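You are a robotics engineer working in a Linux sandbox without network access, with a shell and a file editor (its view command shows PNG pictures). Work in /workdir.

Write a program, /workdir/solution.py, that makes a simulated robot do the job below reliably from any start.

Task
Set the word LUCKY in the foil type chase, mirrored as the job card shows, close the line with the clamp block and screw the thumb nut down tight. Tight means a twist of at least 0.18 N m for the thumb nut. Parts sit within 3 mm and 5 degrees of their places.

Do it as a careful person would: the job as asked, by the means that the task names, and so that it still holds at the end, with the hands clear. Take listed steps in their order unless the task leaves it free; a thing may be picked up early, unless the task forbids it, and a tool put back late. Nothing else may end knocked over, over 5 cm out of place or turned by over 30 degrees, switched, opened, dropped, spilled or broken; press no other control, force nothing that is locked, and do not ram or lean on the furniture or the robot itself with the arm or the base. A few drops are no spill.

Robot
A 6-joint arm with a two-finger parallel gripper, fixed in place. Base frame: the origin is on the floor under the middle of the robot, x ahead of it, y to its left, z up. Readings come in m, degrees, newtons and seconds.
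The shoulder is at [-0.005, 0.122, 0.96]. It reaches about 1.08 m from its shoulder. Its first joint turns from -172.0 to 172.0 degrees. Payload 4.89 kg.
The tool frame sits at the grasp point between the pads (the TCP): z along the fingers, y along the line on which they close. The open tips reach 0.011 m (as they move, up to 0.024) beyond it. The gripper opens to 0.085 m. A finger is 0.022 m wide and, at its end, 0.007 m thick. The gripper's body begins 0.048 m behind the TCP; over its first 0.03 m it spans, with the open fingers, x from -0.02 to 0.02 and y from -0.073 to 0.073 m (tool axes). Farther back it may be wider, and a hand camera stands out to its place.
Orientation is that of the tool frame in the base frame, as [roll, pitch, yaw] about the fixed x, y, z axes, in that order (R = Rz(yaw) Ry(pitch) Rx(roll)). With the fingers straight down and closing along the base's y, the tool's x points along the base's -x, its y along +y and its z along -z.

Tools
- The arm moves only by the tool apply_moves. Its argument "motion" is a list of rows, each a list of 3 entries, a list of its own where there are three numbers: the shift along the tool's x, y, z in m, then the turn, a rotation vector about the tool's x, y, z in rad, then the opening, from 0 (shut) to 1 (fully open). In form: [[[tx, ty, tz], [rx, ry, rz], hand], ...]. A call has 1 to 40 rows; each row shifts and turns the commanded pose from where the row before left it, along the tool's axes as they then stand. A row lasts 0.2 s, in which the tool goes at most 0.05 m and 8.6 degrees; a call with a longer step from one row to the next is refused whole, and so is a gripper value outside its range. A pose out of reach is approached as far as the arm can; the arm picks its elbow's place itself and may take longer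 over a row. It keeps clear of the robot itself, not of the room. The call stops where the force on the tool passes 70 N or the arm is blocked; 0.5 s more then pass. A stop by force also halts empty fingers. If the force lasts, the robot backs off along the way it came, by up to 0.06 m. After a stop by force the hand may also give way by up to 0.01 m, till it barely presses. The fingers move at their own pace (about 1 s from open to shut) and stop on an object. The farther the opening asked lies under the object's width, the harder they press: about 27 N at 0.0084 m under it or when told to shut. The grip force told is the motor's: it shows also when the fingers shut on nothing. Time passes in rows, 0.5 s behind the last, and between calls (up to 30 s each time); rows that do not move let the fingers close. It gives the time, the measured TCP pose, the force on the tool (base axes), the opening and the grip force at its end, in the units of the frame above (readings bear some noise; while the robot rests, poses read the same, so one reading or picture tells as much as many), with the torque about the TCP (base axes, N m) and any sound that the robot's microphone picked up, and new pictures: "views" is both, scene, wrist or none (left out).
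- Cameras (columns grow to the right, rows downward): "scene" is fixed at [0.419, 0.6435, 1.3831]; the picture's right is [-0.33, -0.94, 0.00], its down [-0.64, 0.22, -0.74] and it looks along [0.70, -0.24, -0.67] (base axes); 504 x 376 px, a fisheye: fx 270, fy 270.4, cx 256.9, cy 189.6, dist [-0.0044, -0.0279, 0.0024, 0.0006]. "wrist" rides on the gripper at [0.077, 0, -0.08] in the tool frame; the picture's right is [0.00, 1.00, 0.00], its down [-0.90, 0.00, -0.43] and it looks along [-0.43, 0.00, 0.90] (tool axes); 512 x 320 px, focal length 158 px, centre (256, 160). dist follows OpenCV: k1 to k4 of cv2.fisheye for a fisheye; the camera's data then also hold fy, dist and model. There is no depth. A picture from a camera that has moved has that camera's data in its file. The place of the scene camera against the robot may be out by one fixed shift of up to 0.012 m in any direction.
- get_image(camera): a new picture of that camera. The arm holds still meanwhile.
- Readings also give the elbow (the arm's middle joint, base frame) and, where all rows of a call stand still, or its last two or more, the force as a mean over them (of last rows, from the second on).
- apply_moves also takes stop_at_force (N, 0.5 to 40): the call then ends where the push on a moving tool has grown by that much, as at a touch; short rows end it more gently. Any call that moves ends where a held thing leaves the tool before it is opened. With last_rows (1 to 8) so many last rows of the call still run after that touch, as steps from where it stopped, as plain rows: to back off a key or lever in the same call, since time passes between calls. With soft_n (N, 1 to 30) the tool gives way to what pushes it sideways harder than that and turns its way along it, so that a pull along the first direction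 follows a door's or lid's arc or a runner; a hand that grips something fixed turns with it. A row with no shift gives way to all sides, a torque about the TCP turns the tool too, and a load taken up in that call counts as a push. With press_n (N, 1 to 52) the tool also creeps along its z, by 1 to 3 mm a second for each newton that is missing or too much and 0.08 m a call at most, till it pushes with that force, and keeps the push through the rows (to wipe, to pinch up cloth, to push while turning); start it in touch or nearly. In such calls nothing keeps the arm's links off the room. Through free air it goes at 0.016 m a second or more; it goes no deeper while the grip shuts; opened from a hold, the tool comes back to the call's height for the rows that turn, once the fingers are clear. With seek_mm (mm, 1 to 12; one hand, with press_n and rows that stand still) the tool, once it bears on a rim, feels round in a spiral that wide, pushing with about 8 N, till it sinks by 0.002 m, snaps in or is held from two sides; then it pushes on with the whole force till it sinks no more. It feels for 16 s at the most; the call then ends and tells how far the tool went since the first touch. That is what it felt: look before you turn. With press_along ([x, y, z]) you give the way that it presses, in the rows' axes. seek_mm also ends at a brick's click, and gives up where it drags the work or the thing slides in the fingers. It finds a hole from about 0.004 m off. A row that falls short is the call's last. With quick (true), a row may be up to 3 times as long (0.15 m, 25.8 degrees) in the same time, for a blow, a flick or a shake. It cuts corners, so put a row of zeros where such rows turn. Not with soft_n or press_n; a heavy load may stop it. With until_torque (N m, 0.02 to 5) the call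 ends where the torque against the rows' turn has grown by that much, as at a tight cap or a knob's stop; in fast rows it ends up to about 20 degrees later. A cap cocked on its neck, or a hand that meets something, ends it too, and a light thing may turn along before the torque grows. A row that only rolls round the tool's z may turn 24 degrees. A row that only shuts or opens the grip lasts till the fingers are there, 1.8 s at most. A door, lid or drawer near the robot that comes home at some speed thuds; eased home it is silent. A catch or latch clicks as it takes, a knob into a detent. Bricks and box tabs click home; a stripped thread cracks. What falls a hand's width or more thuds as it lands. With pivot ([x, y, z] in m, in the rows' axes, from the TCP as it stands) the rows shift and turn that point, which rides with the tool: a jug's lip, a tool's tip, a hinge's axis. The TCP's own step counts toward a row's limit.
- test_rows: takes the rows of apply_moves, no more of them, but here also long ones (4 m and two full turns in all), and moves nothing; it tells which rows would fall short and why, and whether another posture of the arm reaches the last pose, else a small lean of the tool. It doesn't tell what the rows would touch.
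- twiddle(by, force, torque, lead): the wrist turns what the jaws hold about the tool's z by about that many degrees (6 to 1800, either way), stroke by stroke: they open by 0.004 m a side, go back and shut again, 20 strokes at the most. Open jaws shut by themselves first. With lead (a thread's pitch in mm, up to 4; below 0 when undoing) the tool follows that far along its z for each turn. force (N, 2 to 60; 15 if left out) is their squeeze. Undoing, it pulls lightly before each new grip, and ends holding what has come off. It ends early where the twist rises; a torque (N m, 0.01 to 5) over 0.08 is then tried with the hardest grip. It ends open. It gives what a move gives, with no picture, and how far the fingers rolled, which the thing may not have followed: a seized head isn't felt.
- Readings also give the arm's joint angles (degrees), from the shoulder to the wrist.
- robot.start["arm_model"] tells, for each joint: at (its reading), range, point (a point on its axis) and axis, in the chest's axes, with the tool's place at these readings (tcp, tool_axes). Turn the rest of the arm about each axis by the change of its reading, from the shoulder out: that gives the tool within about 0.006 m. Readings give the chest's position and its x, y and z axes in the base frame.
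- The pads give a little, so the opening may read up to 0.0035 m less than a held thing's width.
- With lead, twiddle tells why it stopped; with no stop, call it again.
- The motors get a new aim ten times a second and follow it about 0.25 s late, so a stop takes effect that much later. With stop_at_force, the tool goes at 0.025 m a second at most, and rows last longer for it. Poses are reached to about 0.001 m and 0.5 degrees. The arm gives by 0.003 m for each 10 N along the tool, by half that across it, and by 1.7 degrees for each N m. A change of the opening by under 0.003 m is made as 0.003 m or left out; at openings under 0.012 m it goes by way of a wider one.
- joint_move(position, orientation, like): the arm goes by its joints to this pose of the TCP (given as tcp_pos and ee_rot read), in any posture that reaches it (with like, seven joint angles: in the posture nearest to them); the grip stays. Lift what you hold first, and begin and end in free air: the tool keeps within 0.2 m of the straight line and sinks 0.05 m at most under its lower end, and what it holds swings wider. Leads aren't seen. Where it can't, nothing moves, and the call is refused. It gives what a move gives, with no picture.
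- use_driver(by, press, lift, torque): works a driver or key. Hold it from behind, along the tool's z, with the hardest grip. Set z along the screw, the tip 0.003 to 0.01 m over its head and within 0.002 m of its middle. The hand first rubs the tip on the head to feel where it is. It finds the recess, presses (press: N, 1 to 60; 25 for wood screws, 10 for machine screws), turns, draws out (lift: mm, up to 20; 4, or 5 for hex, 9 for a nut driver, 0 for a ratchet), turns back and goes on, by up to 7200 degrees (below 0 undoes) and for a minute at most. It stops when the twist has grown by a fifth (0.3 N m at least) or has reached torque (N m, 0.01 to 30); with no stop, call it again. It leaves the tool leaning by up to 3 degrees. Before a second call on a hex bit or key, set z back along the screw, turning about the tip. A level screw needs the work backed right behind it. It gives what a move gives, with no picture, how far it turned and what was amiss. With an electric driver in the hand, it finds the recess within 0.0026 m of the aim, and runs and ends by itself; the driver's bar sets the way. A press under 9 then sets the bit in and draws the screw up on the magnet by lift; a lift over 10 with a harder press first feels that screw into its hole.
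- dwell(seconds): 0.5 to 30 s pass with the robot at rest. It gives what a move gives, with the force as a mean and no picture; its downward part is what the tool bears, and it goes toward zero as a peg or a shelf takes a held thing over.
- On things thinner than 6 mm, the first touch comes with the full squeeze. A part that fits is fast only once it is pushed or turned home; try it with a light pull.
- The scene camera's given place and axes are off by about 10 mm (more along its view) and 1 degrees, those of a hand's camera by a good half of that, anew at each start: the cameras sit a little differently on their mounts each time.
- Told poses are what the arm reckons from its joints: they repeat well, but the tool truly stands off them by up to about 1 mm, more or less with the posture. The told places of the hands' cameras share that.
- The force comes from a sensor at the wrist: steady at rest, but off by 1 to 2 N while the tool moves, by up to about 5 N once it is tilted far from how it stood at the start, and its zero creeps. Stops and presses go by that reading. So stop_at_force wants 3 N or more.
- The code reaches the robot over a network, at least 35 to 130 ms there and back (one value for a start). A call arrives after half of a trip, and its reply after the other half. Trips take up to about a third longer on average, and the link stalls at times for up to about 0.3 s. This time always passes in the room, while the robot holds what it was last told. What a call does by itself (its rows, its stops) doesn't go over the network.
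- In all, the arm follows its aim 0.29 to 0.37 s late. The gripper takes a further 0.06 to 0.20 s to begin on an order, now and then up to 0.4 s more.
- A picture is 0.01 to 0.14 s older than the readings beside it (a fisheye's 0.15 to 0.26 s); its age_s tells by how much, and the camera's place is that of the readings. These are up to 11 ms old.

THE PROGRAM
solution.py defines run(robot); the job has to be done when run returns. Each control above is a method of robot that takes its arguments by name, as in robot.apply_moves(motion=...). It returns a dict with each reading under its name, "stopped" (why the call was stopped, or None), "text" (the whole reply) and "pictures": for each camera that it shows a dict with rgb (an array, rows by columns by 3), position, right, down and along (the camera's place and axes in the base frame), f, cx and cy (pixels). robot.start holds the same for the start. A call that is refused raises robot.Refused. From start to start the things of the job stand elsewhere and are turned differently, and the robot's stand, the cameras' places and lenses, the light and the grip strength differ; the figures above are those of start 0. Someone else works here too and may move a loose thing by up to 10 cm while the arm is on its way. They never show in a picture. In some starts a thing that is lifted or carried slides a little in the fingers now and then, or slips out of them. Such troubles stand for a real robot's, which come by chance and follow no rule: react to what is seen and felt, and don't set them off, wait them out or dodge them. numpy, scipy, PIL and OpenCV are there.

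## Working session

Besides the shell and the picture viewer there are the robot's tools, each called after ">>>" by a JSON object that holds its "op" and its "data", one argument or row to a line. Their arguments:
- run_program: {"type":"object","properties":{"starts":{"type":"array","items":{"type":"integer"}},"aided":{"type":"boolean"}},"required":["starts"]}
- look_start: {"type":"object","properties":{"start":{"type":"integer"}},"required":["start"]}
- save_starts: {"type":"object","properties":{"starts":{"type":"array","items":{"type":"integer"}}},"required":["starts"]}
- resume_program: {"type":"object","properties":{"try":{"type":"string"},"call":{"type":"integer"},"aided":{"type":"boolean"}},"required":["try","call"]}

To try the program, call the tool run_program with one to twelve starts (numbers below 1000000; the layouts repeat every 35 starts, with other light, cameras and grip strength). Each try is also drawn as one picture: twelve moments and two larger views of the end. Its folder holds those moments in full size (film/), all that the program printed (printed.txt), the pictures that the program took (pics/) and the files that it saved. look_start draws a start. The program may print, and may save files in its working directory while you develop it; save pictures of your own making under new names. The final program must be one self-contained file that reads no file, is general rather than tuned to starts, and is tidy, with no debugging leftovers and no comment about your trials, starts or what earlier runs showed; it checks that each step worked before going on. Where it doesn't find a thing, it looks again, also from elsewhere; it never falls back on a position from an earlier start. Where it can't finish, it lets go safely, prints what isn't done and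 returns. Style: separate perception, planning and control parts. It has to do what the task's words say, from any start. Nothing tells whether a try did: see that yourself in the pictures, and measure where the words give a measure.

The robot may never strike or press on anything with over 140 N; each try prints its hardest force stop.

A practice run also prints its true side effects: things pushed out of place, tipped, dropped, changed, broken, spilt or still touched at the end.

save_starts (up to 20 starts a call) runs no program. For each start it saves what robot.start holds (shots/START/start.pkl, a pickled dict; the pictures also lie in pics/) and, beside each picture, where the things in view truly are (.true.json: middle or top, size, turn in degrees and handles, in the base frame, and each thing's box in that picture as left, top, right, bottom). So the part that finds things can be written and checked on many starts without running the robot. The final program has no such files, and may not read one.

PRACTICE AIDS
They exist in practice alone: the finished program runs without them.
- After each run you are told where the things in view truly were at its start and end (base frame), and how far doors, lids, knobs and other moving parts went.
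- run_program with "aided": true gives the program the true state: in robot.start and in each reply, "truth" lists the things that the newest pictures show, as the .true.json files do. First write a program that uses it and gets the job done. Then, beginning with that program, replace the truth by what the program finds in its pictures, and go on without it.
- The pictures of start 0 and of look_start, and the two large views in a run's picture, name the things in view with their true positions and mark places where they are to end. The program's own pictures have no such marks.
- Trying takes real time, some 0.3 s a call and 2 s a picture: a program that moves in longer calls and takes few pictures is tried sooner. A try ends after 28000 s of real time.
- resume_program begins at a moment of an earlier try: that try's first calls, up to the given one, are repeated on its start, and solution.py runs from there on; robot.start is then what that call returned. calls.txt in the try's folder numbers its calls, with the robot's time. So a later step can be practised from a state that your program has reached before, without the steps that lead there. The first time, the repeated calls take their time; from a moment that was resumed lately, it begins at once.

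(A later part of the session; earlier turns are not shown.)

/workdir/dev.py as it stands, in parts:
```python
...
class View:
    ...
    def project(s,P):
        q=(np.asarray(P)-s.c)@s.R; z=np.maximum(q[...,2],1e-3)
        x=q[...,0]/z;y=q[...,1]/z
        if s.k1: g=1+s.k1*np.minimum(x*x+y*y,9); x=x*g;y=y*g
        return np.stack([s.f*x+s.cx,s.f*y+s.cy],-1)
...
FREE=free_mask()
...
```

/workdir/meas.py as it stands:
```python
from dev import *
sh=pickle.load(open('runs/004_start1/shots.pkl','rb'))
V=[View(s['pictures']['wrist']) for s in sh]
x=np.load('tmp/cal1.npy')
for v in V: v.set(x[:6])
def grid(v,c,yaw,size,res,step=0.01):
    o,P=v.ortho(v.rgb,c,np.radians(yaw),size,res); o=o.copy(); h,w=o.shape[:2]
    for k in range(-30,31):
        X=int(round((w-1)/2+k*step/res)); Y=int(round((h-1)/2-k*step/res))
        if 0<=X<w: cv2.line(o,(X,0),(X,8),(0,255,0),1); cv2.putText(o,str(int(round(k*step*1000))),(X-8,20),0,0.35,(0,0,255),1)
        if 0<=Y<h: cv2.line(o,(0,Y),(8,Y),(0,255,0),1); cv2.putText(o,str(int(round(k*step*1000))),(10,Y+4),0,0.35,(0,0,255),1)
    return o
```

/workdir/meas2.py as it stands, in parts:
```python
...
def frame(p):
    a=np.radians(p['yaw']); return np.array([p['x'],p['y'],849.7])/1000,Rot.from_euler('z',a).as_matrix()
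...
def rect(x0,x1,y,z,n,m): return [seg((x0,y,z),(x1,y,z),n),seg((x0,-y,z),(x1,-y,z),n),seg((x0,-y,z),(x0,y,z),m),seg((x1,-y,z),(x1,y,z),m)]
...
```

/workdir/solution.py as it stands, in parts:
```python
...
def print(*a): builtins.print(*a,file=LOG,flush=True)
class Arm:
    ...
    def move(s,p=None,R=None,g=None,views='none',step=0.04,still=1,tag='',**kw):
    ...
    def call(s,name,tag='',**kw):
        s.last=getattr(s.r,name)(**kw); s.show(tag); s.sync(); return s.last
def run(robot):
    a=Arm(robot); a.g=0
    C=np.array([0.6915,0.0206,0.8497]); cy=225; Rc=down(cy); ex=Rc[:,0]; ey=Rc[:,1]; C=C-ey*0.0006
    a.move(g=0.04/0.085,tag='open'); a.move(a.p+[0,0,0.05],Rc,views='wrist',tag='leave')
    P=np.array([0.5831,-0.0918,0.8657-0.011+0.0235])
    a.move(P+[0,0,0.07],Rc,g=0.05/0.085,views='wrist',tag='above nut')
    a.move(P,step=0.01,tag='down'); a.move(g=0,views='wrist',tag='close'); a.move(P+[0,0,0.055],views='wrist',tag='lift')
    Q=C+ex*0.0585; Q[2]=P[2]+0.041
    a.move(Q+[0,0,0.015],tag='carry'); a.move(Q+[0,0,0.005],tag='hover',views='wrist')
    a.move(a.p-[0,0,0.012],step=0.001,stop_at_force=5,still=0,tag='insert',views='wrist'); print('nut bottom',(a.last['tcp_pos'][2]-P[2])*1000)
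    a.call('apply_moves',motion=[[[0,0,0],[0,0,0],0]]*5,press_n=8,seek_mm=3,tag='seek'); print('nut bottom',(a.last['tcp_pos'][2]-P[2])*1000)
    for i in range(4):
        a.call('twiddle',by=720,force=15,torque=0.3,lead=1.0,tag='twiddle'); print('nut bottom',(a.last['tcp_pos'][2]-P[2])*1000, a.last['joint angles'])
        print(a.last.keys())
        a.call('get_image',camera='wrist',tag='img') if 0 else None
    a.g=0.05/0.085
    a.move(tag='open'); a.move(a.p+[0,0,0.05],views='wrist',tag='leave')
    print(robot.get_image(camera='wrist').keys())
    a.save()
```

```bash
cd /workdir; ls runs; cat $(ls -d runs/*_start1* | tail -1)/log.txt | sed 's/: the force on.*//'
```

```text
002_start1
004_start1
005_start1
006_start1
007_start1
008_start1
009_start1
open t 117.6 pos [659.  -12.5 901.9] err [0.1 0.  0.1] [ 0.  -0.1 -0. ] F [-0.4, 0.1, 0.0] T [-0.02, -0.06, -0.01] op 0.04 0.0 
leave t 118.9 pos [659.4 -12.3 951.5] err [ 0.55  0.2  -0.3 ] [-0.01  0.01 -0.  ] F [-0.2, -0.3, -0.5] T [0.04, -0.02, -0.01] op 0.04 0.1 
above nut t 120.5 pos [583.3 -92.  948. ] err [ 0.18 -0.23 -0.17] [-0.01 -0.09 -0.  ] F [0.1, -0.3, -0.7] T [0.05, 0.03, 0.0] op 0.05 0.1 
down t 122.8 pos [583.4 -91.8 877.9] err [ 0.33  0.04 -0.27] [-0.01  0.01 -0.  ] F [0.1, -0.2, -0.3] T [0.04, 0.0, 0.0] op 0.05 0.0 
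close t 124.8 pos [583.5 -91.8 878. ] err [ 0.43  0.04 -0.17] [-0.01  0.01 -0.  ] F [-0.1, -0.4, -0.3] T [0.07, -0.01, 0.0] op 0.0 26.1 
lift t 126.1 pos [583.3 -91.8 933. ] err [ 0.18 -0.03 -0.17] [-0.01  0.01 -0.  ] F [0.1, -0.3, -0.7] T [0.04, 0.01, -0.01] op 0.0 25.7 
carry t 127.6 pos [651.3 -21.  933.9] err [ 0.72  0.2  -0.3 ] [-0.01  0.01 -0.  ] F [-0.3, 0.1, 0.2] T [-0.01, -0.06, 0.0] op 0.0 26.2 
hover t 128.8 pos [651.3 -21.5 924.4] err [ 0.72 -0.3   0.2 ] [-0.01  0.01 -0.  ] F [-0.1, -0.3, -0.3] T [0.04, -0.02, 0.0] op 0.0 26.0 
insert t 132.3 pos [651.  -21.2 914.1] err [ 0.41 -0.    1.9 ] [-0.01  0.01 -0.  ] F [0.1, -0.6, 0.2] T [0.07, 0.0, 0.01] op 0.0 24.6 stopped in row 13
nut bottom 35.90000000000004
seek t 149.6 pos [649.2 -19.7 914.4] err [-1.38  1.5   0.3 ] [0.39 0.01 0.1 ] F [-0.3, -4.0, 7.0] T [-0.02, 0.01, -0.03] op 0.0 25.7 
      ['the tool went since the first touch: [-0.002, 0.0017, 0.0]']
nut bottom 36.20000000000001
twiddle t 151.8 pos [648.2 -19.4 914.3] err [-1.   0.3 -0.1] [-0.4 -0.  -0.1] F [0.0, -0.1, -0.4] T [0.02, 0.01, -0.01] op 0.0 25.5 the jaws are shut, and hold nothing
      ['fingers rolled: 0.0', 'strokes: 0', 'stopped: the jaws are shut, and hold nothing']
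nut bottom 36.10000000000002 [-15.1, 19.1, 0.0, 102.5, 121.6, 90.0, -60.1]
dict_keys(['stopped', 'text', 'time', 'tcp_pos', 'ee_rot', 'force', 'mean force', 'wrist_torque', 'opening', 'grasp_force', 'joint angles', 'elbow', 'chest position', 'chest axes', 'fingers rolled', 'strokes', 'pictures'])
twiddle t 154.1 pos [648.2 -19.3 914.3] err [0.  0.1 0. ] [0. 0. 0.] F [0.2, -0.1, -0.4] T [0.03, 0.03, 0.0] op 0.0 26.3 the jaws are shut, and hold nothing
      ['fingers rolled: 0.0', 'strokes: 0', 'stopped: the jaws are shut, and hold nothing']
nut bottom 36.10000000000002 [-15.1, 19.1, 0.0, 102.5, 121.6, 90.0, -60.1]
dict_keys(['stopped', 'text', 'time', 'tcp_pos', 'ee_rot', 'force', 'mean force', 'wrist_torque', 'opening', 'grasp_force', 'joint angles', 'elbow', 'chest position', 'chest axes', 'fingers rolled', 'strokes', 'pictures'])
twiddle t 156.3 pos [648.2 -19.3 914.3] err [0. 0. 0.] [0. 0. 0.] F [0.0, -0.2, -0.3] T [0.03, 0.0, 0.0] op 0.0 25.6 the jaws are shut, and hold nothing
      ['fingers rolled: 0.0', 'strokes: 0', 'stopped: the jaws are shut, and hold nothing']
nut bottom 36.10000000000002 [-15.1, 19.1, 0.0, 102.5, 121.6, 90.0, -60.1]
dict_keys(['stopped', 'text', 'time', 'tcp_pos', 'ee_rot', 'force', 'mean force', 'wrist_torque', 'opening', 'grasp_force', 'joint angles', 'elbow', 'chest position', 'chest axes', 'fingers rolled', 'strokes', 'pictures'])
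twiddle t 158.5 pos [648.2 -19.3 914.3] err [0. 0. 0.] [0. 0. 0.] F [0.3, -0.1, -0.5] T [0.03, 0.05, -0.01] op 0.0 25.5 the jaws are shut, and hold nothing
      ['fingers rolled: 0.0', 'strokes: 0', 'stopped: the jaws are shut, and hold nothing']
nut bottom 36.10000000000002 [-15.1, 19.1, 0.0, 102.5, 121.6, 90.0, -60.1]
dict_keys(['stopped', 'text', 'time', 'tcp_pos', 'ee_rot', 'force', 'mean force', 'wrist_torque', 'opening', 'grasp_force', 'joint angles', 'elbow', 'chest position', 'chest axes', 'fingers rolled', 'strokes', 'pictures'])
open t 160.5 pos [648.  -19.2 913.5] err [-0.2  0.1 -0.8] [ 0.  -0.1  0. ] F [0.0, -0.1, 0.0] T [0.03, 0.0, -0.01] op 0.05 0.0 
leave t 161.8 pos [648.  -19.3 964. ] err [-0.2 -0.  -0.3] [ 0.1 -0.1  0. ] F [-0.5, -0.7, -0.5] T [0.09, -0.05, 0.0] op 0.05 0.1 
dict_keys(['stopped', 'text', 'taken', 'pictures'])
```

```bash
cd /workdir; python3 - <<'EOF'
import pickle,cv2,numpy as np
sh=pickle.load(open('runs/009_start1/shots.pkl','rb'))
ims=[s['pictures']['wrist']['rgb'].copy() for s in sh[:3]]
for im,s in zip(ims,sh): cv2.putText(im,s['tag'],(5,20),0,0.6,(0,0,255),2)
cv2.imwrite('tmp/m.png',np.hstack(ims)[:,:,::-1])
EOF
```

```text
(no output)
```

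View /workdir/tmp/m.png

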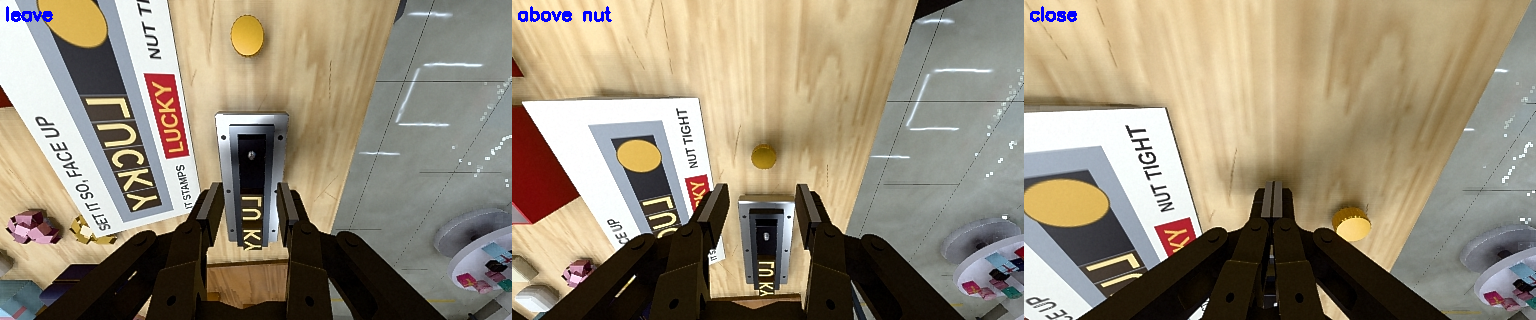

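```bash
cd /workdir; python3 - <<'EOF'
s=open('solution.py').read()
s=s.replace("    a.move(P,step=0.01,tag='down');","    a.move(P,step=0.01); a.move(P+[0,0,0.04]); P[:2]=[0.5585,-0.0282]; a.move(P+[0,0,0.04],views='wrist',tag='above2')\n    a.move(P,step=0.01,tag='down',views='wrist');")
s=s.replace("        print(a.last.keys())\n","").replace("range(4):\n        a.call('twiddle'","range(5):\n        a.call('twiddle'")
open('solution.py','w').write(s)
EOF
```

```text
(no output)
```

>>> {"op": "resume_program", "data": {
  "try": "runs/008_start1",
  "call": 63
}}

```text
start 1: the program ran to its end; ended at 313 s after 21 calls; force stops 0; side effects: none; picture: runs/010_start1/film.png
truly, at the start (base frame, m): letter y type middle [0.847, 0.144, 0.872], turned -129.0 degrees; letter k type middle [0.967, 0.192, 0.872], turned -129.0 degrees; letter c type middle [0.917, 0.232, 0.872], turned -129.0 degrees; letter u type middle [0.797, 0.184, 0.872], turned -129.0 degrees; letter l type middle [0.897, 0.104, 0.872], turned -129.0 degrees; clamp block middle [0.552, -0.245, 0.859], turned -152.0 degrees; thumb nut middle [0.585, -0.092, 0.858], turned -138.0 degrees; job card middle [0.719, -0.13, 0.875], turned -136.0 degrees; gift box middle [0.792, -0.297, 0.878], turned -135.0 degrees; type chase middle [0.693, 0.021, 0.87], turned -135.0 degrees; gift box lid middle [0.693, -0.396, 0.86], turned -135.0 degrees; star bow middle [0.912, -0.092, 0.862], turned 45.0 degrees
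truly, at the end (base frame, m): letter y type middle [0.743, 0.071, 0.878], turned -135.0 degrees; letter k type middle [0.728, 0.056, 0.878], turned -135.0 degrees; letter u type middle [0.704, 0.031, 0.878], turned -135.0 degrees; letter l type middle [0.69, 0.018, 0.878], turned -135.0 degrees; clamp block middle [0.66, -0.012, 0.875], turned -135.0 degrees; thumb nut middle [0.652, -0.02, 0.893], turned 131.0 degrees; type chase middle [0.693, 0.021, 0.87], turned -135.0 degrees; job card middle [0.719, -0.13, 0.875], turned -136.0 degrees; star bow middle [0.912, -0.092, 0.862], turned 45.0 degrees; gift box middle [0.792, -0.297, 0.878], turned -135.0 degrees; type board middle [0.882, 0.188, 0.855], turned -129.0 degrees; letter t type middle [0.932, 0.148, 0.872], turned -129.0 degrees; star bow middle [0.976, -0.156, 0.862], turned 45.0 degrees; letter v type middle [0.867, 0.272, 0.872], turned -129.0 degrees; gift box lid middle [0.693, -0.396, 0.86], turned -135.0 degrees; jewel case lid middle [1.061, -0.029, 0.889], turned to -0.0 degrees (shut 0.0, open 98.0)
truly, parts that move: jewel case lid turns from 0 (shut) to 98 (open) degrees: -0 at the start, -0 to -0 on the way, -0 at the end
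```

```bash
cd /workdir; cat $(ls -d runs/*_start1* | tail -1)/log.txt | sed 's/: the force on.*//' | tail -n +7
```

```text
down t 127.2 pos [558.8 -28.6 878.1] err [ 0.34 -0.4  -0.06] [ 0.09 -0.09  0.  ] F [-0.2, -0.1, 0.1] T [0.01, -0.02, 0.0] op 0.05 0.1 
close t 129.0 pos [558.8 -28.6 878.1] err [ 0.34 -0.4  -0.06] [-0.01 -0.09 -0.  ] F [-0.3, 0.1, 0.3] T [0.01, -0.02, 0.0] op 0.028 31.9 
lift t 130.3 pos [558.5 -28.4 932.7] err [ 0.06 -0.2  -0.46] [ 0.09 -0.09  0.  ] F [0.2, -0.2, -0.8] T [0.03, 0.02, -0.02] op 0.028 31.2 
carry t 131.8 pos [650.8 -21.  933.8] err [ 0.22  0.2  -0.4 ] [-0.01 -0.09 -0.  ] F [-0.1, 0.0, 0.2] T [-0.01, -0.03, -0.02] op 0.028 31.7 
hover t 133.0 pos [650.8 -21.5 924.7] err [ 0.22 -0.3   0.5 ] [ 0.09 -0.09  0.  ] F [0.2, -0.4, -0.5] T [0.07, 0.02, -0.01] op 0.028 31.4 
insert t 135.1 pos [650.7 -21.  918.4] err [0.11 0.2  6.2 ] [-0.01 -0.09 -0.  ] F [-0.3, 0.1, -1.5] T [0.1, -0.01, -0.01] op 0.028 31.9 stopped in row 8
nut bottom 40.20000000000002
seek t 143.1 pos [651.4 -20.1 917.6] err [ 0.82  1.1  -0.8 ] [ 0.78 -0.29 -1.1 ] F [-0.2, -0.8, -0.5] T [0.02, -0.11, 0.0] op 0.0272 32.1 stopped in row 5: it sank and bears again, or is held from t
      ['the tool went since the first touch: [0.0005, 0.001, -0.001]', 'stopped in row 5: it sank and bears again, or is held from two sides; the commanded pose is now the measured one']
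nut bottom 39.39999999999999
twiddle t 186.0 pos [651.  -20.4 916.4] err [-0.4 -0.3 -1.2] [  -0.63   -0.16 -179.8 ] F [0.2, -0.6, -0.2] T [0.08, 0.04, -0.01] op 0.0416 0.1 
      ['fingers rolled: 720.0', 'strokes: 5']
nut bottom 38.20000000000001 [-14.9, 19.2, 0.0, 102.2, 122.0, 90.4, 119.2]
twiddle t 237.6 pos [651.5 -20.2 914.9] err [ 0.5  0.2 -1.5] [ 0.5 -0.2  0.1] F [-0.5, -0.7, 0.1] T [0.11, -0.06, 0.0] op 0.0416 0.1 
      ['fingers rolled: 720.0', 'strokes: 5']
nut bottom 36.70000000000007 [-14.9, 19.5, 0.0, 101.8, 121.4, 90.4, 119.3]
twiddle t 284.8 pos [651.3 -20.2 913.8] err [-0.2  0.  -1.1] [  -0.44   -0.66 -157.49] F [0.1, -0.7, -0.6] T [0.09, 0.03, -0.01] op 0.0416 0.0 the twist at the wrist rose to the torque asked for
      ['fingers rolled: 437.0', 'strokes: 5', 'stopped: the twist at the wrist rose to the torque asked for']
nut bottom 35.599999999999966 [-14.8, 19.4, 0.0, 102.4, 122.3, 90.5, -38.1]
twiddle t 297.4 pos [651.3 -20.2 913.8] err [0. 0. 0.] [-0.1  0.1 -0. ] F [0.4, -0.6, -0.1] T [0.08, 0.07, -0.03] op 0.0416 0.0 the twist at the wrist rose to the torque asked for
      ['fingers rolled: 0.0', 'strokes: 2', 'stopped: the twist at the wrist rose to the torque asked for']
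nut bottom 35.599999999999966 [-14.9, 19.4, 0.0, 102.3, 122.2, 90.4, -38.2]
twiddle t 309.9 pos [651.4 -20.2 913.8] err [0.1 0.  0. ] [-0.2   0.01  0.9 ] F [0.4, -0.1, -0.1] T [0.01, 0.07, -0.01] op 0.0416 0.0 the twist at the wrist rose to the torque asked for
      ['fingers rolled: 0.0', 'strokes: 2', 'stopped: the twist at the wrist rose to the torque asked for']
nut bottom 35.599999999999966 [-14.9, 19.4, 0.0, 102.2, 122.0, 90.3, -37.3]
open t 311.3 pos [651.4 -20.2 913.8] err [0. 0. 0.] [0. 0. 0.] F [0.5, -0.2, -0.2] T [0.01, 0.08, -0.01] op 0.0496 0.0 
leave t 312.6 pos [651.3 -20.1 963.5] err [-0.09  0.05 -0.3 ] [0.1 0.  0. ] F [0.0, -0.6, -0.8] T [0.07, 0.03, -0.02] op 0.0496 0.0 
dict_keys(['stopped', 'text', 'taken', 'pictures'])
```

```bash
cd /workdir; cat > glyphfit.py <<'EOF'
from meas import *
from scipy.ndimage import map_coordinates
sh8=pickle.load(open('runs/008_start1/shots.pkl','rb'))
def arc(cx,cy,rx,ry,a0,a1,n=14):
    t=np.radians(np.linspace(a0,a1,n)); return np.stack([cx+rx*np.cos(t),cy+ry*np.sin(t)],1).tolist()
def strokes(n,p):
    a,b=p['a'],p['b']
    return dict(Y=[[(-a,b),(0,p['m']),(a,b)],[(0,p['m']),(0,-b)]],V=[[(-a,b),(0,-b),(a,b)]],T=[[(-a,b),(a,b)],[(0,b),(0,-b)]],
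      L=[[(a,b),(a,-b),(-a,-b)]],K=[[(a,b),(a,-b)],[(-a,b),(a,p['m'])],[(p['q'],p['m']+(b-p['m'])*(a-p['q'])/(2*a)),(-a,-b)]],
      U=[[(-a,b)]+arc(0,p['m'],a,b+p['m'],180,360)+[(a,b)]],C=[arc(p['m'],0,a,b,-p['q'],p['q'],24)])[n]
def ink(st,xy,hw,soft):
    d=np.full(len(xy),1e9)
    for s in st:
        s=np.array(s,float)
        for a,b in zip(s,s[1:]):
            L=np.linalg.norm(b-a)
            if L<1e-6: continue
            e=(b-a)/L; u=(xy-(a+b)/2)@e; w=(xy-a)@[-e[1],e[0]]
            d=np.minimum(d,np.maximum(abs(w)-hw,abs(u)-L/2-0.9))
    return 1/(1+np.exp(d/soft))
W=dict(Y=22,K=21,C=19,U=20,L=17,T=18,V=23)
POS=dict(Y=(847,144),K=(967,192),C=(917,232),U=(797,184),L=(897,104),T=(932,148),V=(867,272))
from meas2 import fit,frame,rect
tiles=[]
for n in W:
    vs=[V[i] for i in dict(Y=(9,10,11),K=(9,11),C=(9,10,11),U=(9,0),L=(9,11),T=(9,10),V=(9,0))[n]]
    FREE[:]=255
    def body(p,v):
        o,R=frame(p); L=rect(-p['l'],p['l'],p['w'],p['h'],10,12); P=np.vstack([l[0] for l in L]);T=np.vstack([l[1] for l in L]); return o+P@R.T/1000,T@R.T,np.ones(len(P),bool)
    p0=dict(x=POS[n][0]-1.2,y=POS[n][1]-0.2,z=33,a=W[n]/2-3.2,b=9.3,m=dict(Y=-0.5,K=-2.5,U=-2.5,C=-1).get(n,0),q=dict(K=1,C=135).get(n,0),hw=1.6,yaw=-129)
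    if n=='C': p0['a']=7.3
    g=np.stack(np.meshgrid(np.arange(-W[n]/2+.6,W[n]/2-.5,0.4),np.arange(-12,12.01,0.4)),-1).reshape(-1,2)
    names=list(p0)
    def res(x):
        p=dict(zip(names,x)); o,R=frame(p); P=o+np.c_[g,np.full(len(g),p['z'])]@R.T/1000; out=[]
        for v in vs:
            uv=v.project(P); s=map_coordinates(v.rgb[...,1].astype(float),[uv[:,1],uv[:,0]],order=1); t=ink(strokes(n,p),g,p['hw'],0.3*np.linalg.norm(v.c-o)/0.158)
            out.append((s-s.mean())/s.std()-(t-t.mean())/t.std())
        return np.concatenate(out+[(x-list(p0.values()))*0.02,[(p['yaw']+129)*5]])
    o=least_squares(res,list(p0.values())); p=dict(zip(names,o.x)); print(n,{k:round(float(v),2) for k,v in p.items()},'ncc %.3f'%(1-np.mean(o.fun**2)/2), 'off',round(p['x']-POS[n][0],1),round(p['y']-POS[n][1],1))
    im=grid(vs[-1] if n not in 'UV' else vs[0],[p['x']/1000,p['y']/1000,0.8497+p['z']/1000],-129,(0.034,0.034),0.000125)
    for s in strokes(n,p): cv2.polylines(im,[(np.array(s)*[8,-8]+136).astype(np.int32)],False,(255,0,0),1)
    cv2.rectangle(im,(136-W[n]*4,36),(136+W[n]*4,236),(0,255,0),1)
    tiles.append(im)
cv2.imwrite('tmp/m.png',np.hstack(tiles)[:,:,::-1])
EOF
python3 glyphfit.py
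```

```text
Y {'x': 845.89, 'y': 143.97, 'z': 33.22, 'a': 7.43, 'b': 9.38, 'm': -0.79, 'q': -0.0, 'hw': 1.68, 'yaw': -128.73} ncc 0.972 off -1.1 -0.0
K {'x': 966.1, 'y': 191.11, 'z': 32.47, 'a': 6.68, 'b': 9.42, 'm': -2.61, 'q': 1.45, 'hw': 1.61, 'yaw': -128.98} ncc 0.869 off -0.9 -0.9
C {'x': 914.69, 'y': 229.58, 'z': 32.76, 'a': 6.53, 'b': 8.55, 'm': -2.96, 'q': 132.03, 'hw': 1.7, 'yaw': -128.99} ncc 0.973 off -2.3 -2.4
U {'x': 796.34, 'y': 183.51, 'z': 33.12, 'a': 6.4, 'b': 8.96, 'm': -2.37, 'q': 0.0, 'hw': 1.57, 'yaw': -128.72} ncc 0.974 off -0.7 -0.5
L {'x': 896.31, 'y': 103.8, 'z': 32.46, 'a': 5.19, 'b': 8.78, 'm': 0.0, 'q': -0.0, 'hw': 1.57, 'yaw': -128.71} ncc 0.919 off -0.7 -0.2
T {'x': 930.77, 'y': 147.66, 'z': 32.49, 'a': 6.36, 'b': 9.69, 'm': 0.0, 'q': -0.0, 'hw': 1.89, 'yaw': -128.85} ncc 0.953 off -1.2 -0.3
V {'x': 866.28, 'y': 270.9, 'z': 32.95, 'a': 7.84, 'b': 8.87, 'm': 0.0, 'q': -0.0, 'hw': 1.53, 'yaw': -128.23} ncc 0.898 off -0.7 -1.1
```

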